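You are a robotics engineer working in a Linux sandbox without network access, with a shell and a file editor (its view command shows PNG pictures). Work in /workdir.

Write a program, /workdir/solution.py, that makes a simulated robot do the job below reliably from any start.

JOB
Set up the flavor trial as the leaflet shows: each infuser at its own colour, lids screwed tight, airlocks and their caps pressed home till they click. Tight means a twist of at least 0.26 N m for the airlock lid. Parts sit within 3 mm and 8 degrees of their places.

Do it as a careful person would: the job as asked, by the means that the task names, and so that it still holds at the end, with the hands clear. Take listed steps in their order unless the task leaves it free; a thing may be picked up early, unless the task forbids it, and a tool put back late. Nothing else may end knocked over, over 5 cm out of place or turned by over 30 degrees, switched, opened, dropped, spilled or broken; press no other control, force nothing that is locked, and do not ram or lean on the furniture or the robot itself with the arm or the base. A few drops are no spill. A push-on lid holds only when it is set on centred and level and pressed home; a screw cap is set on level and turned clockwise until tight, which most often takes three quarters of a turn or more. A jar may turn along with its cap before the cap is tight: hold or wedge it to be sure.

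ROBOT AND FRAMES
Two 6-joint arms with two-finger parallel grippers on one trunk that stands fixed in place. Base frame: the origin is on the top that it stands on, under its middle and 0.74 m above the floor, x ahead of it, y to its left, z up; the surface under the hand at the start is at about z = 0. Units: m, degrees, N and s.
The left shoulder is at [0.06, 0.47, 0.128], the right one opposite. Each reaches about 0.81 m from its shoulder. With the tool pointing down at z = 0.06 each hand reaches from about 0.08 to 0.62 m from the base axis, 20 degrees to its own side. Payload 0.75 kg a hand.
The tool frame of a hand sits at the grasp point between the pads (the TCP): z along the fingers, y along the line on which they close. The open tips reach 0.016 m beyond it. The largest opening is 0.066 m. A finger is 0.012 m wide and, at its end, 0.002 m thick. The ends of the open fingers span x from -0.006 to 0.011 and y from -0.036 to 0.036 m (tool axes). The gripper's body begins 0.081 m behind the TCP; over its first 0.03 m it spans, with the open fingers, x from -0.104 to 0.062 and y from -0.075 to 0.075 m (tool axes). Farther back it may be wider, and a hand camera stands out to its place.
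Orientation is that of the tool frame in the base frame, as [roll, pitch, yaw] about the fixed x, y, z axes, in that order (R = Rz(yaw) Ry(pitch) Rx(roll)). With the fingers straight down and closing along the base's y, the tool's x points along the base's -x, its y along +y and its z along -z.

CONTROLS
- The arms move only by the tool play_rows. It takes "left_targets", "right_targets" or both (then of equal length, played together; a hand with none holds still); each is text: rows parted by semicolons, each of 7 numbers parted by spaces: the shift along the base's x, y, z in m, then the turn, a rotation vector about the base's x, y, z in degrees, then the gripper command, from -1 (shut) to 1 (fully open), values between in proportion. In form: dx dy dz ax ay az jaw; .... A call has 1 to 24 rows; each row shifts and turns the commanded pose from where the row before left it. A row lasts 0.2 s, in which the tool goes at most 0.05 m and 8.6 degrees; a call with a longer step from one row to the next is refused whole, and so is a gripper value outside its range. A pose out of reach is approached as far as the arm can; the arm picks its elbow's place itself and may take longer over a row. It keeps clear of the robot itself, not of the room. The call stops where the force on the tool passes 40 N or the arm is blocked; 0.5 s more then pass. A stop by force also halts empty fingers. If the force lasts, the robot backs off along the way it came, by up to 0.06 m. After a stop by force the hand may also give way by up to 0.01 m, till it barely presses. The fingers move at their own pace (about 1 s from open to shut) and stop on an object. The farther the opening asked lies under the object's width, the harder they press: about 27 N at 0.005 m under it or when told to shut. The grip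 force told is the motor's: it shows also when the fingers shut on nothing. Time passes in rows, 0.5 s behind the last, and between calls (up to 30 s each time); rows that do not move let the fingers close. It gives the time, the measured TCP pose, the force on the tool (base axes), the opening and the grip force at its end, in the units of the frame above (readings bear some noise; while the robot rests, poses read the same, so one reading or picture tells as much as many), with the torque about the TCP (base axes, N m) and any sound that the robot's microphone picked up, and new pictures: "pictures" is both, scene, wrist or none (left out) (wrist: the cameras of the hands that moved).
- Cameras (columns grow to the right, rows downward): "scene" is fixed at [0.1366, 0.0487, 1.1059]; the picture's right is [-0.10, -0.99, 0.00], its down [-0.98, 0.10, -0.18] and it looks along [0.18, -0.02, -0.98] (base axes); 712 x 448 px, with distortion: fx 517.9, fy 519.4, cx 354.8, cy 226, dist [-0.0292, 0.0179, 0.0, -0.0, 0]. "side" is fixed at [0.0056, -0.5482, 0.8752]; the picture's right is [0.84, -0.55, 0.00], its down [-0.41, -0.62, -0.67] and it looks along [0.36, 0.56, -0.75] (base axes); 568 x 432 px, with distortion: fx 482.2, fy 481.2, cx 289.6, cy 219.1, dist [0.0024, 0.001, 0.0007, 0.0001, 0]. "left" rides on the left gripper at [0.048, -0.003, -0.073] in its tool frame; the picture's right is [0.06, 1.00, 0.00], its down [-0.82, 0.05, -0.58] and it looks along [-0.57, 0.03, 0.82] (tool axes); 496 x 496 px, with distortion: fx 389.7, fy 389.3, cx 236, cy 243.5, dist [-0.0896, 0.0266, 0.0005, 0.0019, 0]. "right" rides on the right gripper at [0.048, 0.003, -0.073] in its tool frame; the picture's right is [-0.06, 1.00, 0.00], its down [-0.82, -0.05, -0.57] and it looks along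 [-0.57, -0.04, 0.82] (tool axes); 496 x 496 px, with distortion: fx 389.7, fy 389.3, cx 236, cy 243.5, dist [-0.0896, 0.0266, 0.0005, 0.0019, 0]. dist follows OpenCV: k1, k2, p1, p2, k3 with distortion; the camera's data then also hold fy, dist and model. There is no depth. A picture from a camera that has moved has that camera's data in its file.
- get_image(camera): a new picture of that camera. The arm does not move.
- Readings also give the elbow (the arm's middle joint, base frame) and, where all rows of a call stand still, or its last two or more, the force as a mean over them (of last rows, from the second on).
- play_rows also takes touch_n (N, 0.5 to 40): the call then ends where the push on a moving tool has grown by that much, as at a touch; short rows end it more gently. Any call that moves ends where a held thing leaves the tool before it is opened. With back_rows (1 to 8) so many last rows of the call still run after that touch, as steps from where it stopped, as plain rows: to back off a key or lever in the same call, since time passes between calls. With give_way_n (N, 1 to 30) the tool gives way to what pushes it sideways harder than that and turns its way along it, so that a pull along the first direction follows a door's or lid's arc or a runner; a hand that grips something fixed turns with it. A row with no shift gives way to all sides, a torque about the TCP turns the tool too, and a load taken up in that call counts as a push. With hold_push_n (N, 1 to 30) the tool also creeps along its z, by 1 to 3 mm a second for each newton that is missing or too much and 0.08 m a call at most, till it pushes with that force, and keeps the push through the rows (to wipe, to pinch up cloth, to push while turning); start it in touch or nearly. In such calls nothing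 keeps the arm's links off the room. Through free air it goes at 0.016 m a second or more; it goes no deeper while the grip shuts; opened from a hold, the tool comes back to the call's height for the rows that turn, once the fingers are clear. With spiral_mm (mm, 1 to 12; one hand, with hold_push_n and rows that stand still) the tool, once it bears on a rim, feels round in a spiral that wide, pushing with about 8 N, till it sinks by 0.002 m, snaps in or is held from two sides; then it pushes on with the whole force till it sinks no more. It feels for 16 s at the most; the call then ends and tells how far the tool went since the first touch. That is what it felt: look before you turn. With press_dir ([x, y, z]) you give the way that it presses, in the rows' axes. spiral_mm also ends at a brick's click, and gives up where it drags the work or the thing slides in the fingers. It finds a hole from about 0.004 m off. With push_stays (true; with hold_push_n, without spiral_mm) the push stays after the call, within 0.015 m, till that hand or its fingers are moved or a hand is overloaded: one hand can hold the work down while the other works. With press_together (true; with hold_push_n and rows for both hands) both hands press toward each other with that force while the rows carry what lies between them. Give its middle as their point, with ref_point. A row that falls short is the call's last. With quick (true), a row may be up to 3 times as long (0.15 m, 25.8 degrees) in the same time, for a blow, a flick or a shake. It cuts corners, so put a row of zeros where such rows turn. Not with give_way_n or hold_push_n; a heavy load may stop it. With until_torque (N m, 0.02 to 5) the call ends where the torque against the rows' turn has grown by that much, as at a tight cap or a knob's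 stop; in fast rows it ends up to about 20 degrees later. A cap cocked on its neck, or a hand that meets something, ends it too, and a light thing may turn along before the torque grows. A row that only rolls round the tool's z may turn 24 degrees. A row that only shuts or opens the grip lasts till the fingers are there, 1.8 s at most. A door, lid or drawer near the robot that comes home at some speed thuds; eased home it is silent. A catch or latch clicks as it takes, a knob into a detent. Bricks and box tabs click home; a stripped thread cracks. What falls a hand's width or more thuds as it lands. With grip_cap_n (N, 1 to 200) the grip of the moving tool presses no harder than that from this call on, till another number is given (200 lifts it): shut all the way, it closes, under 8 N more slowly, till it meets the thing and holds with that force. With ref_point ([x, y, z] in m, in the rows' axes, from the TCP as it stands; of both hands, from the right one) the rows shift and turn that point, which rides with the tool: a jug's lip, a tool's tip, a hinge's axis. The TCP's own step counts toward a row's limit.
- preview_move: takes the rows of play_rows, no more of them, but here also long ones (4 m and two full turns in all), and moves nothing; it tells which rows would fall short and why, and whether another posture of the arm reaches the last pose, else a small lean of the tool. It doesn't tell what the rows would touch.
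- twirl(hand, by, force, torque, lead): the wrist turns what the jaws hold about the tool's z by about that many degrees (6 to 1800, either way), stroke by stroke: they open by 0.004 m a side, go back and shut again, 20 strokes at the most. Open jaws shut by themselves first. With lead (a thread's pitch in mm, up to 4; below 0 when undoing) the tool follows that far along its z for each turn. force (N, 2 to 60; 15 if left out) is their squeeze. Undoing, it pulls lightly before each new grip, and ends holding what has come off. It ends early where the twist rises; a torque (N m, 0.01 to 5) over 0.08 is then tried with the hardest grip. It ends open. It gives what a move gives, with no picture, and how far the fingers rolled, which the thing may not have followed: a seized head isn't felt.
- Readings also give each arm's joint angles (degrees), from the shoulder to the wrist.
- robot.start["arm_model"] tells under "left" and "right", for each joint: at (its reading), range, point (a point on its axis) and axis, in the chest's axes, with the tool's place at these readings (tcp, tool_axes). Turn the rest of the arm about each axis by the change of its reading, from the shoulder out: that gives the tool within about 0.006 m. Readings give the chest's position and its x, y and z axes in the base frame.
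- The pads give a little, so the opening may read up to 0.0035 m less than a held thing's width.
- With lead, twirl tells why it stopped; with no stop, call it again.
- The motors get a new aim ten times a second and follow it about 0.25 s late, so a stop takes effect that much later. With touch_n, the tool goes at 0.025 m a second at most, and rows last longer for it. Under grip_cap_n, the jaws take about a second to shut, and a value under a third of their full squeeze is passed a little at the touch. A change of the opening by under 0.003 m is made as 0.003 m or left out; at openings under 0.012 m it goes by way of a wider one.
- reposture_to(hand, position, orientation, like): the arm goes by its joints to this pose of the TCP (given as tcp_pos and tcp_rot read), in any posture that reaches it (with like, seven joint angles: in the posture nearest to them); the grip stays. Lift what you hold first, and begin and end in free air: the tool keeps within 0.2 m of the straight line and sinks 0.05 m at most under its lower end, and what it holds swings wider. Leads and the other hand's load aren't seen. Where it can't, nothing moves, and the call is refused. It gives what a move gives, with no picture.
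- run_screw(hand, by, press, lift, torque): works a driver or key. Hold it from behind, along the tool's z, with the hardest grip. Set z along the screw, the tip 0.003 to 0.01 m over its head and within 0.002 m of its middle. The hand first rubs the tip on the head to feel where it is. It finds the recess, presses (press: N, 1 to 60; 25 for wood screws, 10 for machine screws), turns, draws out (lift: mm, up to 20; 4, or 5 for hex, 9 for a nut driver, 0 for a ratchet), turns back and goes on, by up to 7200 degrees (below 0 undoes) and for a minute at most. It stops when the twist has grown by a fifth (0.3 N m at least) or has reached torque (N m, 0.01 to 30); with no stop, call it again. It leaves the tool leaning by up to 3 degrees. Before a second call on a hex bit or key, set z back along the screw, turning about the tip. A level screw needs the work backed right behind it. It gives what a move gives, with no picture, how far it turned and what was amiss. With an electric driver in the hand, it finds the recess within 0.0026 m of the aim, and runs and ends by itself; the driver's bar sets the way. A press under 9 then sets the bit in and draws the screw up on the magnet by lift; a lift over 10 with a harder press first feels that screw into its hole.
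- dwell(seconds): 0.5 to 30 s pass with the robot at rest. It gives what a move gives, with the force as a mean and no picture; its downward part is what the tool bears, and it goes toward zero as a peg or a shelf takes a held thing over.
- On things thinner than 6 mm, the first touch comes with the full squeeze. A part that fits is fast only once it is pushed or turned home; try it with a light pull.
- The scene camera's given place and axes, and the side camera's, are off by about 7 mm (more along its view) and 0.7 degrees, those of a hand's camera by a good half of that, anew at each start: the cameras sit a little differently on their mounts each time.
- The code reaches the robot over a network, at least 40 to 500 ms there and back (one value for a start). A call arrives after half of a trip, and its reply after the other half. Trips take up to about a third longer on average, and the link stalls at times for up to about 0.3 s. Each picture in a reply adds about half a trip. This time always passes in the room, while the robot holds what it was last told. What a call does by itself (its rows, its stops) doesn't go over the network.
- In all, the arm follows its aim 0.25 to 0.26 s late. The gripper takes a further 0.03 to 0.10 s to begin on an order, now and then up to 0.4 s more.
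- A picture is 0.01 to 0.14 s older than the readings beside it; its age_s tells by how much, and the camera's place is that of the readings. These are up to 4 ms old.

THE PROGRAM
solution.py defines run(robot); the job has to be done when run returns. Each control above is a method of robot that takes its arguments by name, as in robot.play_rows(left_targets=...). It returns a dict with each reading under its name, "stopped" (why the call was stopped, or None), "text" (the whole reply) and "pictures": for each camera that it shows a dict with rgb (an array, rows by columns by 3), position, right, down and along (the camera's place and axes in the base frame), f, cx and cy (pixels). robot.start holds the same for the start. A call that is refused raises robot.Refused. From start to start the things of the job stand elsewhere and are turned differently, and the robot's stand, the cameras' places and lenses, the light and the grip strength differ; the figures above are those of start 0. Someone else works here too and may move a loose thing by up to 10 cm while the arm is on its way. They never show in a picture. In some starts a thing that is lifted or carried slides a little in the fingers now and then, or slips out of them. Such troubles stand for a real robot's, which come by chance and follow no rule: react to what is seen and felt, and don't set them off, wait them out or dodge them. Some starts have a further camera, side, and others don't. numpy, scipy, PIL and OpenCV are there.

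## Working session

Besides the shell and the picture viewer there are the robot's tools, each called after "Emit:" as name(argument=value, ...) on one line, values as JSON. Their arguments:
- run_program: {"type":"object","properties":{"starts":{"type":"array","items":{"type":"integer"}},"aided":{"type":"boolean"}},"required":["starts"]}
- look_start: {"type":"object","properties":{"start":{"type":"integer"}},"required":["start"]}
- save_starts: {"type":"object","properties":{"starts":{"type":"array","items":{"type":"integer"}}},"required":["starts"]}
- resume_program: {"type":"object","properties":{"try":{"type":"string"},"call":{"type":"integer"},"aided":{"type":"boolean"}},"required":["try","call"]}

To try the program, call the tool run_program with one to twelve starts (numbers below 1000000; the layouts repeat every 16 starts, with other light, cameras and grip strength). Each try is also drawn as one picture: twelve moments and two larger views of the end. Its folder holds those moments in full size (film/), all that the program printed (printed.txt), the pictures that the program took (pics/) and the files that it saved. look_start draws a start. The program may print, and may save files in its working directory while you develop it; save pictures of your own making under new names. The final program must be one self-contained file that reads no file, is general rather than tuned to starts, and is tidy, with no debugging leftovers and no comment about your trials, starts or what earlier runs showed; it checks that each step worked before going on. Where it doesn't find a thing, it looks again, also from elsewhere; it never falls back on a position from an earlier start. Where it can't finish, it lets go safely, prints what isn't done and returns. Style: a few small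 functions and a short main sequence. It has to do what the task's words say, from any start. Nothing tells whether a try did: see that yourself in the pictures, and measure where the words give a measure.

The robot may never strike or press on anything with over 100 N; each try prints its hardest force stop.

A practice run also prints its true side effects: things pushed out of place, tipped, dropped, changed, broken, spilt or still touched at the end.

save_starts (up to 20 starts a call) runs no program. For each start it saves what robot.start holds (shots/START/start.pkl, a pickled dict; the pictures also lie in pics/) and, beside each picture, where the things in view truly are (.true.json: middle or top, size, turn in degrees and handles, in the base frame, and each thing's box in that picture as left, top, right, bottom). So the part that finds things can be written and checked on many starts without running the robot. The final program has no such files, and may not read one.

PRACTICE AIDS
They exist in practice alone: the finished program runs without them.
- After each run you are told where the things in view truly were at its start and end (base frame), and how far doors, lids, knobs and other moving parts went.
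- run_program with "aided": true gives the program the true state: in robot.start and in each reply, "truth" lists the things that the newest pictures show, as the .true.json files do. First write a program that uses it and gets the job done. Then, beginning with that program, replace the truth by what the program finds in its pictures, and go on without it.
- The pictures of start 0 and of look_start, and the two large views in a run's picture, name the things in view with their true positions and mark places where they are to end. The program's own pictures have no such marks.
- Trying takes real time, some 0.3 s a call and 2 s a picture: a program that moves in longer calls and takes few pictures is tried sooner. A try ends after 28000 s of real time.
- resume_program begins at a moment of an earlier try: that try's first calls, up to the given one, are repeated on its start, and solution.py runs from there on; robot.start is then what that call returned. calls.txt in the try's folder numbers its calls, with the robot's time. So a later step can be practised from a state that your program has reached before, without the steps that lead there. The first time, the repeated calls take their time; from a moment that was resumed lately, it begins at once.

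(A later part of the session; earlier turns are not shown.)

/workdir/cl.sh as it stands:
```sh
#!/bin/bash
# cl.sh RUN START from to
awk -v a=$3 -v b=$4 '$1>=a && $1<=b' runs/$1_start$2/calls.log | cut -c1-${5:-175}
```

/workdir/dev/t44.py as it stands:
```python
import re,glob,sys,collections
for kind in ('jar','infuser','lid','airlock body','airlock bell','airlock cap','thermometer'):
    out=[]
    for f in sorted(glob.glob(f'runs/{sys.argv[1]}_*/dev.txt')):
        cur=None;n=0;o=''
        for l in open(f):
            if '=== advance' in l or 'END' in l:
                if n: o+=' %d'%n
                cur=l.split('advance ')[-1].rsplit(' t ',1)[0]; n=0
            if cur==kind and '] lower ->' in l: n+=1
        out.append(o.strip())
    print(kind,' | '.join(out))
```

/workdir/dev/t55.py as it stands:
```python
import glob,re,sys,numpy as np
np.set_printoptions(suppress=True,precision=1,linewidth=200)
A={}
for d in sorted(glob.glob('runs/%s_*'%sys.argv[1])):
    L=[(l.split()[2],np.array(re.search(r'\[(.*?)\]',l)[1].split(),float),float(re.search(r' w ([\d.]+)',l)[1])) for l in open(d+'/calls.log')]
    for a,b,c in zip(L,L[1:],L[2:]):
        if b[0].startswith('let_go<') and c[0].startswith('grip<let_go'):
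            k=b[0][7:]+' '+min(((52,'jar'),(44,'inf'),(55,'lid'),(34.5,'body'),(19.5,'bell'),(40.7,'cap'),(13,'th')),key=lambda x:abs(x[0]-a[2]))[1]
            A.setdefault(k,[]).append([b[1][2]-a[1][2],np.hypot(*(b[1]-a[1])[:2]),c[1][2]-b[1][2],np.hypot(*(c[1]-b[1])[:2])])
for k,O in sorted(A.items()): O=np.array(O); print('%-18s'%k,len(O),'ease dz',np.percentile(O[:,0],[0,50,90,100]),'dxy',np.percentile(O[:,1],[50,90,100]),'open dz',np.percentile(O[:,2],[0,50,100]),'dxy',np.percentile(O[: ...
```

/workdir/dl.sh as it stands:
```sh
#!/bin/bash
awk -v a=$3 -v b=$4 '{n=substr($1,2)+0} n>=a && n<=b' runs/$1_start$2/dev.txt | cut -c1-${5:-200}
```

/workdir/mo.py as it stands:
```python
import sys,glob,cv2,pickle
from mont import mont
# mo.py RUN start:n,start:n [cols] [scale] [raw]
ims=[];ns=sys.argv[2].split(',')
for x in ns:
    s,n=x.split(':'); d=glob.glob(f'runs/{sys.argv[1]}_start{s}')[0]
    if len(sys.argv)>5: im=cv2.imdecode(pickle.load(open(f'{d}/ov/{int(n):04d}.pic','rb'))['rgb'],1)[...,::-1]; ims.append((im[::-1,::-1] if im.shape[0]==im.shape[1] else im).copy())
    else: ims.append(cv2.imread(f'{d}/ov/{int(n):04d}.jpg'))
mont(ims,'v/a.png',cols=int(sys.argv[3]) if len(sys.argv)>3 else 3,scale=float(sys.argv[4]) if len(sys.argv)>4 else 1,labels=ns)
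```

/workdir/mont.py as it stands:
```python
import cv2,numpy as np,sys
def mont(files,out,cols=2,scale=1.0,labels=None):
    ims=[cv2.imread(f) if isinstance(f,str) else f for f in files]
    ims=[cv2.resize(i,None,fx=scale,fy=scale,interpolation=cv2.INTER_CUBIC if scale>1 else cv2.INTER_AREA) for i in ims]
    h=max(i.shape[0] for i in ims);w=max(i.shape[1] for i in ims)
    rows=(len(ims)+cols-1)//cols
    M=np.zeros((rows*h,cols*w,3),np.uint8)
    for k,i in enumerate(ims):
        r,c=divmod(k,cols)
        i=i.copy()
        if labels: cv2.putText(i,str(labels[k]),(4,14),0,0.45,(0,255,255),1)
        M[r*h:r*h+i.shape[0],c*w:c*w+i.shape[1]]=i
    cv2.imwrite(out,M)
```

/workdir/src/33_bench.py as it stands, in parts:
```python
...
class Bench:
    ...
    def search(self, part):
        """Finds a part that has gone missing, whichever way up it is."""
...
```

Emit:
run_program(starts=[96,97,98,99,100,103,104,105,106,111], aided=true)

```text
start 96: the program ran to its end; ended at 2153 s after 1222 calls; force stops 0; side effects: none; picture: runs/048_start96/film.png
truly, at the start (base frame, m): jar holder middle [0.33, 0.04, 0.017], turned -90.0 degrees; trial jar middle [0.13, 0.026, 0.048], turned -160.0 degrees; ginger infuser middle [0.456, 0.291, 0.024], turned 6.0 degrees; airlock bell middle [0.479, -0.149, 0.019], turned 88.0 degrees; trial jar middle [0.384, 0.421, 0.048], turned -169.0 degrees; berry infuser middle [0.279, 0.444, 0.024], turned 23.0 degrees; airlock bell middle [0.524, -0.013, 0.019], turned 76.0 degrees; trial jar middle [0.489, 0.406, 0.048], turned -41.0 degrees; mint infuser middle [0.343, 0.323, 0.024], turned -74.0 degrees; airlock bell middle [0.092, -0.085, 0.019], turned 157.0 degrees; stick thermometer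 middle [0.455, -0.05, 0.067], turned -90.0 degrees; airlock lid middle [0.232, -0.248, 0.011], turned 132.0 degrees; airlock body middle [0.407, 0.162, 0.018], turned -157.0 degrees; airlock cap middle [0.235, 0.197, 0.006], turned 169.0 degrees; airlock lid middle [0.337, -0.193, 0.011], turned -29.0 degrees; airlock body middle [0.484, 0.2, 0.018], turned 142.0 degrees
truly, at the end (base frame, m): jar holder middle [0.328, 0.039, 0.017], turned -90.0 degrees; trial jar middle [0.331, -0.033, 0.056], turned -150.0 degrees; ginger infuser middle [0.332, 0.158, 0.083], turned -93.0 degrees; airlock bell middle [0.329, -0.033, 0.154], turned 84.0 degrees; trial jar middle [0.333, 0.157, 0.056], turned 86.0 degrees; berry infuser middle [0.331, 0.062, 0.083], turned -92.0 degrees; airlock bell middle [0.333, 0.156, 0.154], turned 65.0 degrees; trial jar middle [0.332, 0.062, 0.056], turned -156.0 degrees; mint infuser middle [0.331, -0.033, 0.083], turned -43.0 degrees; airlock bell middle [0.33, 0.061, 0.154], turned -173.0 degrees; stick thermometer middle [0.331, -0.1, 0.072], turned -88.0 degrees; airlock lid middle [0.331, -0.033, 0.103], turned -42.0 degrees; airlock body middle [0.332, 0.062, 0.136], turned 160.0 degrees; airlock cap middle [0.333, 0.157, 0.173], turned 169.0 degrees; airlock lid middle [0.332, 0.062, 0.103], turned 35.0 degrees; airlock body middle [0.333, 0.157, 0.136], turned -118.0 degrees
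Trying again: the lid does not go in
Trying again: the hand has met something
Trying again: the hand has met something
The flavor trial is set up.

start 97: the program ran to its end; ended at 1550 s after 956 calls; force stops 0; side effects: none; picture: runs/048_start97/film.png
truly, at the start (base frame, m): jar holder middle [0.315, -0.015, 0.017], turned -86.0 degrees; trial jar middle [0.149, 0.249, 0.048], turned -17.0 degrees; ginger infuser middle [0.465, 0.281, 0.024], turned -133.0 degrees; airlock bell middle [0.337, -0.379, 0.019], turned -133.0 degrees; trial jar middle [0.286, 0.253, 0.048], turned 98.0 degrees; berry infuser middle [0.188, 0.358, 0.024], turned -174.0 degrees; airlock bell middle [0.279, -0.304, 0.019], turned -22.0 degrees; trial jar middle [0.384, 0.24, 0.048], turned -78.0 degrees; mint infuser middle [0.287, 0.351, 0.024], turned -90.0 degrees; airlock bell middle [0.45, -0.264, 0.019], turned -107.0 degrees; stick thermometer middle [0.405, -0.1, 0.067], turned -90.0 degrees; airlock lid middle [0.178, -0.232, 0.011], turned 15.0 degrees; airlock body middle [0.476, 0.148, 0.018], turned -61.0 degrees; airlock cap middle [0.112, 0.1, 0.006], turned 139.0 degrees; airlock lid middle [0.305, -0.238, 0.011], turned -90.0 degrees; airlock body middle [0.488, -0.069, 0.018], turned -17.0 degrees
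truly, at the end (base frame, m): jar holder middle [0.315, -0.015, 0.017], turned -86.0 degrees; trial jar middle [0.317, 0.008, 0.056], turned -115.0 degrees; ginger infuser middle [0.311, 0.104, 0.083], turned 127.0 degrees; airlock bell middle [0.322, -0.086, 0.154], turned -135.0 degrees; trial jar middle [0.311, 0.103, 0.056], turned 1.0 degrees; berry infuser middle [0.316, 0.008, 0.083], turned 168.0 degrees; airlock bell middle [0.317, 0.006, 0.154], turned -132.0 degrees; trial jar middle [0.323, -0.087, 0.056], turned 2.0 degrees; mint infuser middle [0.323, -0.086, 0.083], turned -58.0 degrees; airlock bell middle [0.309, 0.104, 0.154], turned 65.0 degrees; stick thermometer middle [0.328, -0.154, 0.072], turned -123.0 degrees; airlock lid middle [0.317, 0.008, 0.103], turned -170.0 degrees; airlock body middle [0.311, 0.103, 0.136], turned 35.0 degrees; airlock cap middle [0.311, 0.103, 0.173], turned 139.0 degrees; airlock lid middle [0.323, -0.087, 0.103], turned -4.0 degrees; airlock body middle [0.317, 0.008, 0.136], turned -153.0 degrees
Trying again: the hand has met something
The flavor trial is set up.

start 98: the program ran to its end; ended at 1549 s after 1024 calls; force stops 0; side effects: none; picture: runs/048_start98/film.png
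truly, at the start (base frame, m): jar holder middle [0.33, -0.01, 0.017], turned -90.0 degrees; trial jar middle [0.139, 0.095, 0.048], turned 88.0 degrees; ginger infuser middle [0.517, 0.303, 0.024], turned 111.0 degrees; airlock bell middle [0.404, -0.053, 0.019], turned 117.0 degrees; trial jar middle [0.172, 0.298, 0.048], turned 62.0 degrees; berry infuser middle [0.368, 0.28, 0.024], turned -164.0 degrees; airlock bell middle [0.544, -0.291, 0.019], turned -175.0 degrees; trial jar middle [0.458, 0.216, 0.048], turned 141.0 degrees; mint infuser middle [0.38, 0.382, 0.024], turned 104.0 degrees; airlock bell middle [0.271, -0.35, 0.019], turned -154.0 degrees; stick thermometer middle [0.455, -0.1, 0.067], turned -90.0 degrees; airlock lid middle [0.22, -0.245, 0.011], turned -75.0 degrees; airlock body middle [0.487, -0.188, 0.018], turned 87.0 degrees; airlock cap middle [0.231, -0.014, 0.006], turned -95.0 degrees; airlock lid middle [0.356, -0.23, 0.011], turned -71.0 degrees; airlock body middle [0.275, 0.28, 0.018], turned 93.0 degrees
truly, at the end (base frame, m): jar holder middle [0.329, -0.01, 0.017], turned -90.0 degrees; trial jar middle [0.333, -0.081, 0.056], turned 1.0 degrees; ginger infuser middle [0.333, 0.109, 0.082], turned 14.0 degrees; airlock bell middle [0.331, 0.107, 0.154], turned 118.0 degrees; trial jar middle [0.333, 0.108, 0.056], turned -33.0 degrees; berry infuser middle [0.333, 0.014, 0.083], turned 167.0 degrees; airlock bell middle [0.333, 0.012, 0.154], turned -91.0 degrees; trial jar middle [0.333, 0.013, 0.056], turned 29.0 degrees; mint infuser middle [0.333, -0.082, 0.082], turned 113.0 degrees; airlock bell middle [0.333, -0.079, 0.154], turned -154.0 degrees; stick thermometer middle [0.333, -0.149, 0.072], turned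 -66.0 degrees; airlock lid middle [0.333, 0.013, 0.103], turned -15.0 degrees; airlock body middle [0.333, -0.081, 0.136], turned -60.0 degrees; airlock cap middle [0.333, 0.013, 0.173], turned 135.0 degrees; airlock lid middle [0.333, 0.108, 0.103], turned 12.0 degrees; airlock body middle [0.333, 0.108, 0.136], turned 136.0 degrees
Trying again: the airlock body is not where it was
The flavor trial is set up.

start 99: the program ran to its end; ended at 1853 s after 1016 calls; force stops 0; side effects: none; picture: runs/048_start99/film.png
truly, at the start (base frame, m): jar holder middle [0.277, 0.012, 0.017], turned 89.0 degrees; trial jar middle [0.188, 0.253, 0.048], turned -95.0 degrees; ginger infuser middle [0.391, 0.359, 0.024], turned -97.0 degrees; airlock bell middle [0.202, -0.12, 0.019], turned -112.0 degrees; trial jar middle [0.567, 0.199, 0.048], turned 136.0 degrees; berry infuser middle [0.201, 0.359, 0.024], turned 80.0 degrees; airlock bell middle [0.384, -0.335, 0.019], turned -156.0 degrees; trial jar middle [0.386, 0.192, 0.048], turned 57.0 degrees; mint infuser middle [0.292, 0.265, 0.024], turned -116.0 degrees; airlock bell middle [0.503, -0.072, 0.019], turned -129.0 degrees; stick thermometer middle [0.388, -0.082, 0.067], turned -101.0 degrees; airlock lid middle [0.178, -0.302, 0.011], turned 70.0 degrees; airlock body middle [0.476, 0.243, 0.018], turned -176.0 degrees; airlock cap middle [0.124, 0.043, 0.006], turned -60.0 degrees; airlock lid middle [0.285, -0.235, 0.011], turned -41.0 degrees; airlock body middle [0.137, 0.146, 0.018], turned 102.0 degrees
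truly, at the end (base frame, m): jar holder middle [0.276, 0.013, 0.017], turned 88.0 degrees; trial jar middle [0.274, 0.085, 0.056], turned 152.0 degrees; ginger infuser middle [0.268, -0.105, 0.083], turned -84.0 degrees; airlock bell middle [0.269, -0.011, 0.154], turned -105.0 degrees; trial jar middle [0.268, -0.105, 0.056], turned 63.0 degrees; berry infuser middle [0.271, -0.009, 0.083], turned 80.0 degrees; airlock bell middle [0.269, -0.104, 0.154], turned -156.0 degrees; trial jar middle [0.271, -0.01, 0.056], turned -58.0 degrees; mint infuser middle [0.274, 0.086, 0.083], turned 130.0 degrees; airlock bell middle [0.274, 0.087, 0.154], turned -87.0 degrees; stick thermometer middle [0.276, 0.152, 0.072], turned -92.0 degrees; airlock lid middle [0.268, -0.105, 0.103], turned 160.0 degrees; airlock body middle [0.274, 0.085, 0.136], turned -143.0 degrees; airlock cap middle [0.274, 0.085, 0.173], turned -59.0 degrees; airlock lid middle [0.271, -0.01, 0.103], turned 158.0 degrees; airlock body middle [0.271, -0.01, 0.136], turned -154.0 degrees
Trying again: the jar is not where it was
The flavor trial is set up.

start 100: the program ran to its end; ended at 1447 s after 996 calls; force stops 0; side effects: none; picture: runs/048_start100/film.png
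truly, at the start (base frame, m): jar holder middle [0.361, 0.053, 0.017], turned -85.0 degrees; trial jar middle [0.124, -0.035, 0.048], turned 73.0 degrees; ginger infuser middle [0.538, 0.287, 0.024], turned 89.0 degrees; airlock bell middle [0.209, -0.098, 0.019], turned -151.0 degrees; trial jar middle [0.299, 0.294, 0.048], turned 162.0 degrees; berry infuser middle [0.196, 0.317, 0.024], turned -60.0 degrees; airlock bell middle [0.125, -0.253, 0.019], turned -154.0 degrees; trial jar middle [0.127, 0.122, 0.048], turned 58.0 degrees; mint infuser middle [0.414, 0.287, 0.024], turned 7.0 degrees; airlock bell middle [0.172, -0.164, 0.019], turned 46.0 degrees; stick thermometer middle [0.455, -0.05, 0.067], turned -90.0 degrees; airlock lid middle [0.267, -0.17, 0.011], turned -94.0 degrees; airlock body middle [0.267, 0.414, 0.018], turned -79.0 degrees; airlock cap middle [0.219, 0.128, 0.006], turned 114.0 degrees; airlock lid middle [0.356, -0.209, 0.011], turned -103.0 degrees; airlock body middle [0.534, -0.072, 0.018], turned 155.0 degrees
truly, at the end (base frame, m): jar holder middle [0.358, 0.052, 0.017], turned -85.0 degrees; trial jar middle [0.368, -0.019, 0.056], turned 89.0 degrees; ginger infuser middle [0.352, 0.17, 0.083], turned -36.0 degrees; airlock bell middle [0.35, 0.17, 0.154], turned -151.0 degrees; trial jar middle [0.352, 0.17, 0.056], turned 41.0 degrees; berry infuser middle [0.36, 0.075, 0.083], turned -151.0 degrees; airlock bell middle [0.366, -0.019, 0.154], turned -33.0 degrees; trial jar middle [0.36, 0.075, 0.056], turned -26.0 degrees; mint infuser middle [0.368, -0.019, 0.083], turned 29.0 degrees; airlock bell middle [0.36, 0.075, 0.154], turned 122.0 degrees; stick thermometer middle [0.373, -0.087, 0.072], turned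 -90.0 degrees; airlock lid middle [0.352, 0.17, 0.103], turned -41.0 degrees; airlock body middle [0.352, 0.17, 0.136], turned 72.0 degrees; airlock cap middle [0.352, 0.17, 0.173], turned 116.0 degrees; airlock lid middle [0.368, -0.019, 0.103], turned -14.0 degrees; airlock body middle [0.368, -0.019, 0.136], turned 137.0 degrees
The flavor trial is set up.

start 103: the program ran to its end; ended at 1433 s after 1006 calls; force stops 0; side effects: none; picture: runs/048_start103/film.png
truly, at the start (base frame, m): jar holder middle [0.335, 0.007, 0.017], turned -90.0 degrees; trial jar middle [0.076, 0.213, 0.048], turned -156.0 degrees; ginger infuser middle [0.483, 0.378, 0.024], turned 29.0 degrees; airlock bell middle [0.465, -0.34, 0.019], turned -33.0 degrees; trial jar middle [0.227, 0.419, 0.048], turned 15.0 degrees; berry infuser middle [0.138, 0.306, 0.024], turned -101.0 degrees; airlock bell middle [0.412, -0.284, 0.019], turned -67.0 degrees; trial jar middle [0.48, 0.156, 0.048], turned -66.0 degrees; mint infuser middle [0.268, 0.33, 0.024], turned 93.0 degrees; airlock bell middle [0.154, -0.116, 0.019], turned -102.0 degrees; stick thermometer middle [0.473, -0.107, 0.067], turned -89.0 degrees; airlock lid middle [0.204, -0.222, 0.011], turned -111.0 degrees; airlock body middle [0.418, -0.029, 0.026], turned 25.0 degrees; airlock cap middle [0.238, 0.262, 0.006], turned 163.0 degrees; airlock lid middle [0.34, -0.24, 0.011], turned 48.0 degrees; airlock body middle [0.368, 0.278, 0.018], turned -144.0 degrees
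truly, at the end (base frame, m): jar holder middle [0.334, 0.005, 0.017], turned -90.0 degrees; trial jar middle [0.338, 0.029, 0.056], turned 92.0 degrees; ginger infuser middle [0.338, 0.124, 0.083], turned -76.0 degrees; airlock bell middle [0.337, -0.066, 0.154], turned -34.0 degrees; trial jar middle [0.338, 0.124, 0.056], turned -92.0 degrees; berry infuser middle [0.338, 0.029, 0.083], turned -104.0 degrees; airlock bell middle [0.337, 0.03, 0.154], turned 114.0 degrees; trial jar middle [0.338, -0.067, 0.056], turned -179.0 degrees; mint infuser middle [0.337, -0.067, 0.082], turned 124.0 degrees; stick thermometer middle [0.337, -0.134, 0.072], turned -66.0 degrees; airlock lid middle [0.338, 0.029, 0.103], turned -50.0 degrees; airlock body middle [0.338, -0.067, 0.136], turned -39.0 degrees; airlock cap middle [0.338, 0.124, 0.173], turned 164.0 degrees; airlock lid middle [0.338, -0.067, 0.103], turned 126.0 degrees; airlock body middle [0.338, 0.029, 0.136], turned 99.0 degrees; airlock cap middle [0.338, 0.029, 0.173], turned -98.0 degrees
The flavor trial is set up.

start 104: the program ran to its end; ended at 1672 s after 1000 calls; force stops 0; side effects: none; picture: runs/048_start104/film.png
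truly, at the start (base frame, m): jar holder middle [0.32, 0.016, 0.017], turned -91.0 degrees; trial jar middle [0.36, 0.405, 0.048], turned -80.0 degrees; ginger infuser middle [0.504, 0.379, 0.024], turned -116.0 degrees; airlock bell middle [0.115, -0.104, 0.019], turned 174.0 degrees; trial jar middle [0.596, 0.24, 0.048], turned -110.0 degrees; berry infuser middle [0.269, 0.269, 0.024], turned 80.0 degrees; airlock bell middle [0.465, -0.158, 0.019], turned 108.0 degrees; trial jar middle [0.113, 0.28, 0.048], turned -108.0 degrees; mint infuser middle [0.391, 0.295, 0.024], turned 65.0 degrees; airlock bell middle [0.518, 0.095, 0.019], turned 99.0 degrees; stick thermometer middle [0.45, -0.062, 0.067], turned -77.0 degrees; airlock lid middle [0.201, -0.196, 0.011], turned -3.0 degrees; airlock body middle [0.511, 0.162, 0.018], turned 24.0 degrees; airlock cap middle [0.1, 0.064, 0.006], turned 164.0 degrees; airlock lid middle [0.286, -0.258, 0.011], turned -90.0 degrees; airlock body middle [0.48, 0.221, 0.018], turned 66.0 degrees
truly, at the end (base frame, m): jar holder middle [0.318, 0.013, 0.017], turned -92.0 degrees; trial jar middle [0.326, 0.131, 0.056], turned 173.0 degrees; ginger infuser middle [0.325, 0.131, 0.083], turned 146.0 degrees; airlock bell middle [0.322, 0.037, 0.154], turned 173.0 degrees; trial jar middle [0.319, -0.059, 0.056], turned 114.0 degrees; berry infuser middle [0.322, 0.035, 0.082], turned 14.0 degrees; airlock bell middle [0.317, -0.059, 0.154], turned -51.0 degrees; trial jar middle [0.323, 0.036, 0.056], turned 142.0 degrees; mint infuser middle [0.32, -0.06, 0.082], turned 76.0 degrees; airlock bell middle [0.326, 0.129, 0.154], turned 101.0 degrees; stick thermometer middle [0.317, -0.126, 0.072], turned -74.0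 degrees; airlock lid middle [0.326, 0.131, 0.103], turned 66.0 degrees; airlock body middle [0.319, -0.059, 0.136], turned 140.0 degrees; airlock cap middle [0.323, 0.036, 0.173], turned -87.0 degrees; airlock lid middle [0.323, 0.036, 0.103], turned -23.0 degrees; airlock body middle [0.326, 0.131, 0.136], turned -20.0 degrees
Trying again: the infuser is not where it was
Trying again: a part slipped out of the left hand
Trying again: the airlock body is not where it was
The flavor trial is set up.

start 105: the program ran to its end; ended at 1464 s after 971 calls; force stops 0; side effects: none; picture: runs/048_start105/film.png
truly, at the start (base frame, m): jar holder middle [0.28, -0.01, 0.017], turned -90.0 degrees; trial jar middle [0.162, 0.219, 0.048], turned 166.0 degrees; ginger infuser middle [0.389, 0.414, 0.024], turned 64.0 degrees; airlock bell middle [0.481, -0.311, 0.019], turned 141.0 degrees; trial jar middle [0.063, 0.223, 0.048], turned 109.0 degrees; berry infuser middle [0.268, 0.331, 0.024], turned -98.0 degrees; airlock bell middle [0.337, -0.347, 0.019], turned 121.0 degrees; trial jar middle [0.431, 0.21, 0.048], turned 179.0 degrees; mint infuser middle [0.349, 0.229, 0.024], turned 45.0 degrees; airlock bell middle [0.359, -0.193, 0.019], turned -38.0 degrees; stick thermometer middle [0.373, -0.094, 0.067], turned -86.0 degrees; airlock lid middle [0.106, -0.272, 0.011], turned -106.0 degrees; airlock body middle [0.46, -0.226, 0.018], turned 63.0 degrees; airlock cap middle [0.128, 0.129, 0.006], turned 86.0 degrees; airlock lid middle [0.359, -0.275, 0.011], turned -111.0 degrees; airlock body middle [0.252, 0.201, 0.018], turned 166.0 degrees
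truly, at the end (base frame, m): jar holder middle [0.279, -0.01, 0.017], turned -90.0 degrees; trial jar middle [0.283, 0.012, 0.056], turned 58.0 degrees; ginger infuser middle [0.284, 0.108, 0.083], turned -42.0 degrees; airlock bell middle [0.281, 0.013, 0.154], turned -23.0 degrees; trial jar middle [0.283, 0.107, 0.056], turned 0.0 degrees; berry infuser middle [0.283, 0.013, 0.083], turned 160.0 degrees; airlock bell middle [0.283, -0.083, 0.154], turned 125.0 degrees; trial jar middle [0.282, -0.082, 0.056], turned -147.0 degrees; mint infuser middle [0.283, -0.083, 0.083], turned 70.0 degrees; airlock bell middle [0.281, 0.107, 0.154], turned -144.0 degrees; stick thermometer middle [0.282, -0.15, 0.072], turned -54.0 degrees; airlock lid middle [0.283, 0.013, 0.103], turned 63.0 degrees; airlock body middle [0.283, 0.013, 0.136], turned -158.0 degrees; airlock cap middle [0.283, 0.107, 0.173], turned 88.0 degrees; airlock lid middle [0.282, -0.082, 0.103], turned -32.0 degrees; airlock body middle [0.283, 0.107, 0.136], turned 6.0 degrees
The flavor trial is set up.

start 106: the program ran to its end; ended at 1521 s after 1011 calls; force stops 0; side effects: none; picture: runs/048_start106/film.png
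truly, at the start (base frame, m): jar holder middle [0.359, 0.054, 0.017], turned -95.0 degrees; trial jar middle [0.138, 0.222, 0.048], turned -179.0 degrees; ginger infuser middle [0.496, 0.319, 0.024], turned -126.0 degrees; airlock bell middle [0.059, -0.136, 0.019], turned 97.0 degrees; trial jar middle [0.583, 0.243, 0.048], turned -53.0 degrees; berry infuser middle [0.242, 0.306, 0.024], turned -81.0 degrees; airlock bell middle [0.149, -0.295, 0.019], turned -78.0 degrees; trial jar middle [0.394, 0.337, 0.048], turned -30.0 degrees; mint infuser middle [0.343, 0.461, 0.024], turned -98.0 degrees; airlock bell middle [0.354, -0.302, 0.019], turned -5.0 degrees; stick thermometer middle [0.48, -0.018, 0.067], turned -89.0 degrees; airlock lid middle [0.252, -0.219, 0.011], turned 149.0 degrees; airlock body middle [0.521, -0.109, 0.018], turned 176.0 degrees; airlock cap middle [0.147, 0.072, 0.006], turned 10.0 degrees; airlock lid middle [0.344, -0.208, 0.011], turned -99.0 degrees; airlock body middle [0.432, -0.18, 0.018], turned 166.0 degrees
truly, at the end (base frame, m): jar holder middle [0.358, 0.053, 0.017], turned -96.0 degrees; trial jar middle [0.373, 0.17, 0.056], turned 64.0 degrees; ginger infuser middle [0.373, 0.171, 0.083], turned 108.0 degrees; airlock bell middle [0.372, 0.169, 0.154], turned 97.0 degrees; trial jar middle [0.354, -0.02, 0.056], turned 171.0 degrees; berry infuser middle [0.363, 0.075, 0.083], turned 157.0 degrees; airlock bell middle [0.362, 0.074, 0.154], turned 168.0 degrees; trial jar middle [0.363, 0.075, 0.056], turned -148.0 degrees; mint infuser middle [0.354, -0.019, 0.082], turned -92.0 degrees; airlock bell middle [0.355, -0.02, 0.154], turned 155.0 degrees; stick thermometer middle [0.348, -0.086, 0.072], turned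 -90.0 degrees; airlock lid middle [0.354, -0.02, 0.103], turned -122.0 degrees; airlock body middle [0.363, 0.075, 0.136], turned -148.0 degrees; airlock cap middle [0.363, 0.075, 0.173], turned 162.0 degrees; airlock lid middle [0.373, 0.17, 0.103], turned 65.0 degrees; airlock body middle [0.354, -0.02, 0.136], turned 142.0 degrees
Trying again: the jar is not where it was
The flavor trial is set up.

start 111: the program ran to its end; ended at 1625 s after 923 calls; force stops 0; side effects: none; picture: runs/048_start111/film.png
truly, at the start (base frame, m): jar holder middle [0.268, -0.022, 0.017], turned -92.0 degrees; trial jar middle [0.272, 0.34, 0.048], turned -156.0 degrees; ginger infuser middle [0.391, 0.349, 0.024], turned -97.0 degrees; airlock bell middle [0.346, -0.046, 0.019], turned -67.0 degrees; trial jar middle [0.548, 0.278, 0.048], turned 148.0 degrees; berry infuser middle [0.163, 0.237, 0.024], turned -20.0 degrees; airlock bell middle [0.354, -0.166, 0.019], turned 173.0 degrees; trial jar middle [0.372, 0.202, 0.048], turned -80.0 degrees; mint infuser middle [0.294, 0.205, 0.024], turned 171.0 degrees; airlock bell middle [0.025, -0.25, 0.019], turned 52.0 degrees; stick thermometer middle [0.405, -0.1, 0.067], turned -90.0 degrees; airlock lid middle [0.195, -0.234, 0.011], turned -92.0 degrees; airlock body middle [0.496, 0.025, 0.018], turned -151.0 degrees; airlock cap middle [0.153, 0.072, 0.006], turned -59.0 degrees; airlock lid middle [0.306, -0.295, 0.011], turned 127.0 degrees; airlock body middle [0.356, 0.081, 0.018], turned -161.0 degrees
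truly, at the end (base frame, m): jar holder middle [0.266, -0.024, 0.017], turned -93.0 degrees; trial jar middle [0.276, 0.093, 0.056], turned 120.0 degrees; ginger infuser middle [0.276, 0.092, 0.083], turned 178.0 degrees; airlock bell middle [0.274, 0.092, 0.154], turned -65.0 degrees; trial jar middle [0.271, -0.002, 0.056], turned 57.0 degrees; berry infuser middle [0.272, -0.002, 0.083], turned -117.0 degrees; airlock bell middle [0.27, -0.002, 0.154], turned 167.0 degrees; trial jar middle [0.266, -0.096, 0.056], turned -39.0 degrees; mint infuser middle [0.266, -0.095, 0.083], turned 160.0 degrees; airlock bell middle [0.264, -0.097, 0.154], turned 54.0 degrees; stick thermometer middle [0.264, -0.163, 0.072], turned 29.0 degrees; airlock lid middle [0.271, -0.002, 0.103], turned 108.0 degrees; airlock body middle [0.266, -0.096, 0.136], turned 69.0 degrees; airlock cap middle [0.276, 0.093, 0.173], turned -56.0 degrees; airlock lid middle [0.266, -0.096, 0.103], turned -148.0 degrees; airlock body middle [0.271, -0.002, 0.136], turned -163.0 degrees
The flavor trial is set up.
```

```bash
cd /workdir && cp solution.py dev/sol_048.py; python3 dev/t55.py 048; for s in 96 97 98 99 104; do echo == $s; grep "MISHAP\|FELL" runs/048_start$s/dev.txt | cut -c1-140; done
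```

```text
== 96
[671] !!! MISHAP the lid does not go in
[825] !!! MISHAP the hand has met something
[889] !!! MISHAP the hand has met something
== 97
[645] !!! MISHAP the hand has met something
== 98
[624] !!! MISHAP the airlock body is not where it was
== 99
[117] !!! MISHAP the jar is not where it was
== 104
[175] !!! MISHAP the infuser is not where it was
[606] !!! MISHAP a part slipped out of the left hand
[619] !!! MISHAP the airlock body is not where it was
```

```bash
cd /workdir && cat > dev/t61.py <<'E'
import glob,re,sys,numpy as np
# per lid: torques in the finishing grips
for d in sorted(glob.glob('runs/%s_*/dev.txt'%sys.argv[1])):
    out=[];cur=None
    for l in open(d):
        if re.match(r'\[\d+\] screw_down',l): cur=dict(run=[],fin=[]); out.append(cur)
        m=re.search(r'twist -> ([\d.-]+) lean ([\d.]+).* g (\d+)',l)
        if m: (cur['fin'] if float(m[2])>0 else cur['run']).append((float(m[1]),float(m[2])))
    print(d.split('/')[1],' | '.join('%.2f over %.2f @%.1f n%d'%(max(c['fin'])[0],np.median([x[0] for x in c['run'][:5]]),max(c['fin'])[1],len(c['run'])) if c['fin'] else 'none' for c in out))
E
python3 dev/t61.py 048; python3 dev/t61.py 047; python3 dev/t44.py 048 2>&1 | tail -12
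```

```text
048_start100 0.76 over 0.16 @5.2 n11 | 0.60 over 0.13 @5.2 n11 | 0.54 over 0.16 @6.8 n11
048_start103 0.71 over 0.17 @8.3 n11 | 0.86 over 0.15 @6.8 n11 | 0.60 over 0.15 @7.5 n11
048_start104 0.91 over 0.14 @6.8 n11 | 0.75 over 0.17 @8.3 n11 | 0.71 over 0.15 @7.5 n11
048_start105 0.54 over 0.12 @9.0 n11 | 0.55 over 0.14 @6.8 n11 | 0.59 over 0.12 @8.2 n11
048_start106 0.91 over 0.17 @6.0 n11 | 0.46 over 0.14 @9.0 n11 | 0.52 over 0.19 @7.5 n11
048_start111 0.79 over 0.17 @6.8 n11 | 0.71 over 0.17 @6.0 n11 | 0.57 over 0.13 @5.2 n11
048_start96 0.73 over 0.15 @6.0 n11 | 0.56 over 0.15 @8.3 n11 | 0.54 over 0.14 @7.5 n11
048_start97 0.72 over 0.14 @6.8 n11 | 0.83 over 0.20 @6.8 n11 | 0.61 over 0.13 @6.8 n11
048_start98 0.50 over 0.12 @8.2 n11 | 0.79 over 0.13 @6.0 n11 | 0.64 over 0.13 @7.5 n17
048_start99 0.68 over 0.13 @5.2 n11 | 0.55 over 0.14 @5.2 n11 | 0.72 over 0.16 @8.2 n11
047_start81 0.58 over 0.15 @6.8 n11 | 0.85 over 0.17 @5.2 n11 | 0.51 over 0.12 @6.0 n11
047_start82 none
047_start84 0.63 over 0.17 @6.0 n11 | 0.63 over 0.15 @8.2 n11 | 0.61 over 0.16 @7.5 n11
047_start85 0.57 over 0.13 @5.2 n11 | 0.71 over 0.19 @7.5 n11 | 0.71 over 0.18 @8.3 n11
047_start86 0.65 over 0.16 @8.2 n11 | 0.87 over 0.16 @8.2 n11 | 0.58 over 0.16 @6.7 n11
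047_start90 0.79 over 0.16 @6.0 n11 | 0.63 over 0.19 @7.5 n11 | 0.61 over 0.15 @6.8 n11
047_start91 0.59 over 0.15 @6.0 n11 | 0.85 over 0.15 @6.8 n11 | 0.58 over 0.13 @6.0 n11
047_start92 0.69 over 0.15 @5.2 n11 | 0.94 over 0.15 @6.0 n11 | 0.67 over 0.15 @6.8 n11
047_start93 0.74 over 0.13 @6.0 n11 | 0.59 over 0.17 @6.8 n11 | 0.58 over 0.15 @6.8 n11
047_start94 0.80 over 0.12 @6.0 n11 | 0.67 over 0.14 @8.2 n11 | 0.65 over 0.11 @6.8 n11
jar 1 1 1 | 1 1 5 | 2 1 1 | 1 1 3 | 1 1 1 | 1 1 1 | 1 1 2 | 1 1 1 | 1 1 1 | 2 2 1
infuser 1 1 1 | 1 1 1 | 1 1 1 | 1 1 1 | 1 1 1 | 1 1 1 | 1 1 1 | 1 1 1 | 1 1 1 | 1 1 2
lid 1 1 2 | 1 1 1 | 1 1 1 | 1 1 1 | 1 1 1 | 1 1 1 | 1 1 18 1 | 1 1 1 | 1 1 1 | 1 1 1
airlock body 1 1 1 | 1 1 1 | 1 1 1 | 1 1 1 | 1 1 1 | 1 1 1 | 1 1 1 | 1 1 1 | 1 1 1 | 1 1 1
airlock bell 1 1 1 | 1 1 1 | 1 1 1 | 1 1 1 | 1 1 1 | 1 1 1 | 1 1 1 | 1 1 1 | 1 1 1 | 1 1 1
airlock cap 1 1 4 | 2 1 1 | 2 1 1 | 1 1 1 | 1 1 1 | 1 1 1 | 3 1 3 | 1 1 1 | 1 1 1 | 1 1 1
thermometer 1 | 1 | 1 | 1 | 1 | 1 | 1 | 1 | 1 | 5
```

```bash
cd /workdir && cat runs/04[78]_*/dev.txt | grep HEARD | sed 's/.*HEARD//' | sort | uniq -c; cat runs/04[78]_*/dev.txt | grep "STOPPED\|TEXT" | sed 's/^\[[0-9]*\]//' | cut -c1-150 | sort | uniq -c | sort -rn | head; ./dl.sh 048 96 480 560 210 | grep -v "=== adv" | head -40
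```

```text
    113  ['heard: snap']
      1  ['heard: thud']
      1     TEXT ['left hand out of reach, approached as far as the arm can: row 4 (row 4: joint 5 at its end (1 is at the shoulder); short by 0.004 m and 0.0
      1     TEXT ["left hand out of reach, approached as far as the arm can: row 24 (row 24: the arm would meet the robot's body; short by 0.007 m and 0.0 deg
      1     TEXT ["left hand out of reach, approached as far as the arm can: row 1 (row 1: the arm would meet the robot's body; short by 0.025 m and 1.0 degre
      1     STOPPED stopped in row 5 (right hand): the held thing left the tool; the commanded pose is now the measured one
      1     STOPPED stopped in row 10 (left hand): the held thing left the tool; the commanded pose is now the measured one
[487] lower -> None s(-2.1,-0.9,-5.1) s(0.8,1.5,-2.7) s(0.7,0.8,3.4) s(0.7,-1.1,-4.3) 108(0.6,-0.6,-1.4|2) 104(0.5,0.1,1.6|4) 101(0.2,-0.3,3.2|-0) 97(0.2,0.6,5.9|4)
[488]   fit see_held lid 0.68/0.85 moved [-0.   0.3 -0.1] tilt 4.3
[490]   fit see_held lid 0.68/0.85 moved [-0.   0.2 -0. ] tilt 4.6
[499] lower -> None s(3.2,-2.8,3.6) s(-1.4,0.9,5.0) s(0.7,0.1,4.2) s(0.7,1.2,0.3) 108(0.3,1.2,-1.6|5) 104(0.5,1.5,-0.1|3) 101(0.7,2.0,0.7|6) 97(0.6,2.8,4.0|8)
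[500]   fit see_held lid 0.56/0.83 moved [-0.1  0.1  0.2] tilt 8.8
[502]   fit see_held lid 0.65/0.83 moved [-0.1  0.1  0.2] tilt 10.0
[511] lower -> None s(3.2,-0.8,4.4) s(-1.3,0.1,2.3) s(1.2,-0.3,3.2) s(-0.3,0.4,3.9) 108(-0.5,0.2,3.3|2) 104(-0.6,0.2,2.3|4) 101(-0.2,1.2,5.4|5) 97(-0.4,1.7,6.9|6)
[512]   fit see_held lid 0.65/0.83 moved [-0.1  0.2  0.1] tilt 5.1
[514]   fit see_held lid 0.61/0.77 moved [-0.1  0.2  0.6] tilt 9.5
[523] lower -> None s(2.3,-2.5,0.7) s(-0.5,0.6,5.6) s(0.8,-0.2,4.5) s(-0.4,0.8,2.8) 108(-0.3,1.0,1.7|3) 104(-1.1,0.3,1.5|3) 101(-0.7,1.0,5.2|6) 97(-0.3,1.5,8.4|7)
[524]   fit see_held lid 0.29/0.75 moved [-0.3 -1.2  1.1] tilt 0.5
[524]   fit see_held lid 0.64/0.76 moved [-0.1  0.2 -0.2] tilt 3.5
[526]   fit see_held lid 0.58/0.74 moved [-0.   0.2 -0.2] tilt 5.3
[534] lower -> None s(1.0,-0.9,4.9) s(0.1,-1.3,2.9) s(-0.7,-0.7,3.1) s(0.5,-0.0,2.4) 108(-0.1,0.4,0.3|2) 104(-0.3,0.0,1.2|4) 101(-0.4,0.5,4.5|7)
[535]   fit see_held lid 0.55/0.74 moved [-0.1  0.   0. ] tilt 1.1
[537]   fit see_held lid 0.56/0.73 moved [ 0.1 -0.1  0.1] tilt 4.0
[544] lower -> None s(1.4,-1.6,3.9) s(-0.1,1.1,5.8) s(0.7,-0.5,2.6) s(1.0,0.6,2.0) 108(0.7,0.8,2.6|4) 104(0.2,1.3,6.2|6)
[545]   fit see_held lid 0.44/0.73 moved [ 0.5  0.8 -1.1] tilt 2.0
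[547]   fit see_held lid 0.48/0.73 moved [0.  0.2 0. ] tilt 1.2
[555] lower -> None s(1.2,-0.8,3.3) s(0.3,0.6,3.5) s(0.4,0.5,3.1) s(0.6,0.2,1.6) 108(0.1,-0.4,1.8|4) 104(0.1,0.1,5.5|6) 101(0.2,0.2,9.0|8)
[556]   fit see_held lid 0.43/0.75 moved [-0.  -0.3 -1.5] tilt 2.7
[558]   fit see_held lid 0.48/0.73 moved [-0.   0.8  0.2] tilt 0.6
```

```bash
cd /workdir && ./dl.sh 048 96 455 487 210 | cut -c1-190; ./dl.sh 048 96 660 720 170 | grep -v "holder" | head -30; python3 mo.py 048 96:478,96:479,96:488,96:500,96:512,96:535,96:556,96:669 4 0.65; ls runs/048_start96/ov | grep jpg | tr '\n' ' ' | grep -o "04[67][0-9]\|06[5-9][0-9]" | tr '\n' ' '
```

```text
[455] twist -> 0.56 lean 8.3 q6 -116 off [ 3.2 -9.6] z 112.0 F [-7.6 14.1  4.9] Mz 0.56 w 55.3 g 29 | lid [336, 56, 105]/5 rel 190 jar -146 holder [329, 39] -90
[456] twist -> 0.22 lean 0.0 q6 -106 off [-1.8 -2. ] z 111.2 F [  4.4 -11.5   7.2] Mz 0.22 w 55.1 g 29 | lid [332, 62, 103]/0 rel 190 jar -155 holder [329, 39] -90
[460]   fit come_off_lid lid 0.65/0.98 moved [3.3 2.5 0.2] tilt 0.5 | err [0.6 3.4 1.3] tilt 0
[461] === advance lid t 862
[461] pick_up lid right slot 0 tilt 36 head 70 open 66 cost 6.9 turn True at [ 572. -136.   11.]
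[467]   fit examine lid 0.66/1.00 moved [ 2.9 -2.3  3.4] tilt 0.1
[473]   fit examine lid 0.62/1.00 moved [ 0.8  0.3 -0.3] tilt 0.2
[473]   fit examine lid 0.40/1.00 moved [-0.   0.  -4.9] tilt 179.6
[474] reach_in -> [-3.   1.6 -1.6] F [-12.6  -6.2   2.2] Mz 0.06 w 65.6 g 0
[475] pick_up -> lid right slot 0 tilt 36 head 70 open 66 cost 5.3 turn True at [ 575.7 -138.    14.1] F [-10.3  -5.1   0.3] Mz 0.06 w 55.5 g 17 grasp off [6.7 0.  9.6]
[478]   fit see_held lid 0.69/0.85 moved [-0.1 -0.5 -0.1] tilt 0.9
[478]   fit see_place holder 0.20/0.01 moved [-0.7 -1.5 -0.3] tilt 0.0 | err [ 0.5  1.6 -0.3] tilt 0
[478]   fit see_place infuser 0.58/0.50 moved [-1.9 -1.5  0.2] tilt 1.2 | err [-0.4  3.1  0.2] tilt 0
[487] lower -> None s(-2.1,-0.9,-5.1) s(0.8,1.5,-2.7) s(0.7,0.8,3.4) s(0.7,-1.1,-4.3) 108(0.6,-0.6,-1.4|2) 104(0.5,0.1,1.6|4) 101(0.2,-0.3,3.2|-0) 97(0.2,0.6,5.9|4)
[660]   fit see_held lid 0.52/0.73 moved [-0.2  0.3  0. ] tilt 0.9
[668] lower -> None s(2.9,-2.0,3.2) s(-2.2,1.1,3.3) s(0.8,-0.1,3.7) s(-0.2,0.4,2.2) 108(-1.2,0.2,1.7|3) 104(-1.2,0.5,5.2|7) 101(-1.4,0.7,8.7|8)
[669]   fit see_held lid 0.46/0.73 moved [0.3 0.4 0.1] tilt 1.1
[671]   fit see_held lid 0.52/0.73 moved [-0.3 -1.3 -0.3] tilt 2.1
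[671] !!! MISHAP the lid does not go in
[671] === recover
[671] set_down lid
[675]   fit see_held lid 0.62/0.73 moved [ 0.1 -0.1  0.1] tilt 89.3
[686] === advance lid t 1197
[686] pick_up lid left slot 0 tilt -42 head 139 open 66 cost 1.9 turn True at [120.   80.   28.2]
[691]   fit examine lid 0.66/1.00 moved [-7.  -3.3  2.1] tilt 90.8
[695]   fit examine lid 0.67/1.00 moved [ 0.6  0.2 -1.2] tilt 90.5
[695]   fit examine lid 0.43/1.00 moved [-4.   2.3  0. ] tilt 89.1
[696] reach_in -> [ 0.4 -1.5  1.2] F [  5.2 -12.   -3.8] Mz -0.03 w 66.0 g 0
[697] pick_up -> lid left slot 0 tilt -42 head 139 open 66 cost 1.2 turn True at [113.6  76.8  29.1] F [ 4.3 -8.7  0.1] Mz 0.01 w 55.7 g 17 grasp off [2.7 0.  6.9]
[701]   fit see_held lid 0.77/0.89 moved [-0.   0.1 -0.8] tilt 0.3
[701]   fit see_place infuser 0.75/1.00 moved [-1.   0.5  0.6] tilt 0.6 | err [-0.3  4.  -0.2] tilt 0
[709] lower -> None s(-0.4,0.6,-0.2) s(0.7,-0.5,0.4) s(0.5,0.2,-0.8) 108(0.4,0.3,0.9|3) 104(-0.1,-0.1,1.0|4) 101(0.4,-0.3,0.0|4) 97(0.5,-0.2,1.1|7)
[710]   fit see_held lid 0.77/0.89 moved [-0.   0.1 -0.1] tilt 0.7
[714]   fit come_off_lid lid 0.77/0.92 moved [ 0.  -0.2  1.1] tilt 0.5
[716]   fit check_seat lid 0.75/1.00 moved [ 0.5 -0.8  3.3] tilt 0.1
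[716]   fit check_seat lid 0.75/1.00 moved [ 0.6 -0.9  2.4] tilt 0.2
[716] === advance lid t 1256
[716] screw_down lid slot 0
[719]   fit check_seat lid 0.75/1.00 moved [-2.   0.5  4.4] tilt 0.7
[719]   fit check_seat lid 0.75/1.00 moved [-2.   0.5  3.4] tilt 0.5
0460 0467 0473 0478 0658 0660 0669 0671 0675 0686 0691 0695 [ WARN:0@0.010] global loadsave.cpp:275 findDecoder imread_('runs/048_start96/ov/0479.jpg'): can't open/read file: check file path/integrity
Traceback (most recent call last):
  File "/workdir/mo.py", line 9, in <module>
    mont(ims,'v/a.png',cols=int(sys.argv[3]) if len(sys.argv)>3 else 3,scale=float(sys.argv[4]) if len(sys.argv)>4 else 1,labels=ns)
    ~~~~^^^^^^^^^^^^^^^^^^^^^^^^^^^^^^^^^^^^^^^^^^^^^^^^^^^^^^^^^^^^^^^^^^^^^^^^^^^^^^^^^^^^^^^^^^^^^^^^^^^^^^^^^^^^^^^^^^^^^^^^^^^^
  File "/workdir/mont.py", line 4, in mont
    ims=[cv2.resize(i,None,fx=scale,fy=scale,interpolation=cv2.INTER_CUBIC if scale>1 else cv2.INTER_AREA) for i in ims]
         ~~~~~~~~~~^^^^^^^^^^^^^^^^^^^^^^^^^^^^^^^^^^^^^^^^^^^^^^^^^^^^^^^^^^^^^^^^^^^^^^^^^^^^^^^^^^^^^^^
cv2.error: OpenCV(4.12.0) /io/opencv/modules/imgproc/src/resize.cpp:4208: error: (-215:Assertion failed) !ssize.empty() in function 'resize'
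```

```bash
cd /workdir && python3 mo.py 048 96:478,96:488,96:500,96:512,96:535,96:556,96:675,96:695 4 0.65; ./cl.sh 048 96 484 503 150
```

```text
484 r lower<feel_in [337.3 151.4 126.5] F [10.7 19.8  1.9] w 55.7 inf[332, 156, 83]/0/11 jar[333, 156, 56]/0/-170
485 r lower<feel_in [337.3 152.1 126. ] F [ 9.7 18.9  3.6] w 55.7 inf[332, 157, 83]/0/11 jar[333, 156, 56]/0/-170
486 r lower<feel_in [337.  151.7 124.1] F [ 3.2  4.1 -0.3] w 55.5 inf[332, 157, 83]/0/11 jar[333, 156, 56]/0/-170
487 r lower<feel_in [337.1 152.6 123.3] F [ 8.4 16.7  4.3] w 55.5 inf[332, 157, 83]/0/11 jar[333, 156, 56]/0/-170
489 r feel_in<put_in [335.6 152.1 134.2] F [ -9.3 -19.7  -4.2] w 55.5 inf[332, 157, 83]/0/11 jar[333, 157, 56]/0/-170
491 r line_up<lower [334.4 152.  130.9] F [ 9.3 18.8  0.9] w 55.5 inf[332, 157, 83]/0/11 jar[333, 157, 56]/0/-170
492 r settle<line_up [339.9 147.9 135. ] F [-1.3 -1.4 -0.8] w 55.5 inf[332, 157, 83]/0/11 jar[333, 157, 56]/0/-170
493 r settle<line_up [335.4 151.6 136.3] F [2.4 3.7 3.4] w 55.5 inf[332, 157, 83]/0/11 jar[333, 157, 56]/0/-170
494 r settle<line_up [337.5 150.8 135.5] F [ 0.3 -0.8  3.4] w 55.5 inf[332, 157, 83]/0/11 jar[333, 157, 56]/0/-170
495 r settle<line_up [337.5 151.9 131.7] F [0.4 0.8 3.5] w 55.5 inf[332, 157, 83]/0/11 jar[333, 157, 56]/0/-170
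496 r lower<feel_in [337.2 151.9 126.3] F [3.4 5.6 4.8] w 55.5 inf[332, 157, 83]/0/11 jar[333, 157, 56]/0/-170
497 r lower<feel_in [337.4 152.2 124.3] F [4.  6.4 3.3] w 55.5 inf[332, 157, 83]/0/11 jar[333, 157, 56]/0/-170
498 r lower<feel_in [337.7 152.7 121.6] F [4.5 7.1 5.7] w 55.7 inf[332, 158, 83]/0/11 jar[333, 157, 56]/0/-170
499 r lower<feel_in [337.7 153.5 121.4] F [ 6.5 11.6  8.2] w 55.7 inf[333, 159, 83]/1/11 jar[333, 157, 56]/1/-170
501 r feel_in<put_in [336.2 147.7 128.8] F [ -4.9 -11.   -2.7] w 55.7 inf[332, 154, 83]/2/11 jar[332, 156, 56]/1/-170
503 r line_up<lower [336.4 151.4 131. ] F [ 9.3 18.  -1. ] w 55.7 inf[332, 156, 83]/0/11 jar[333, 157, 56]/0/-170
```

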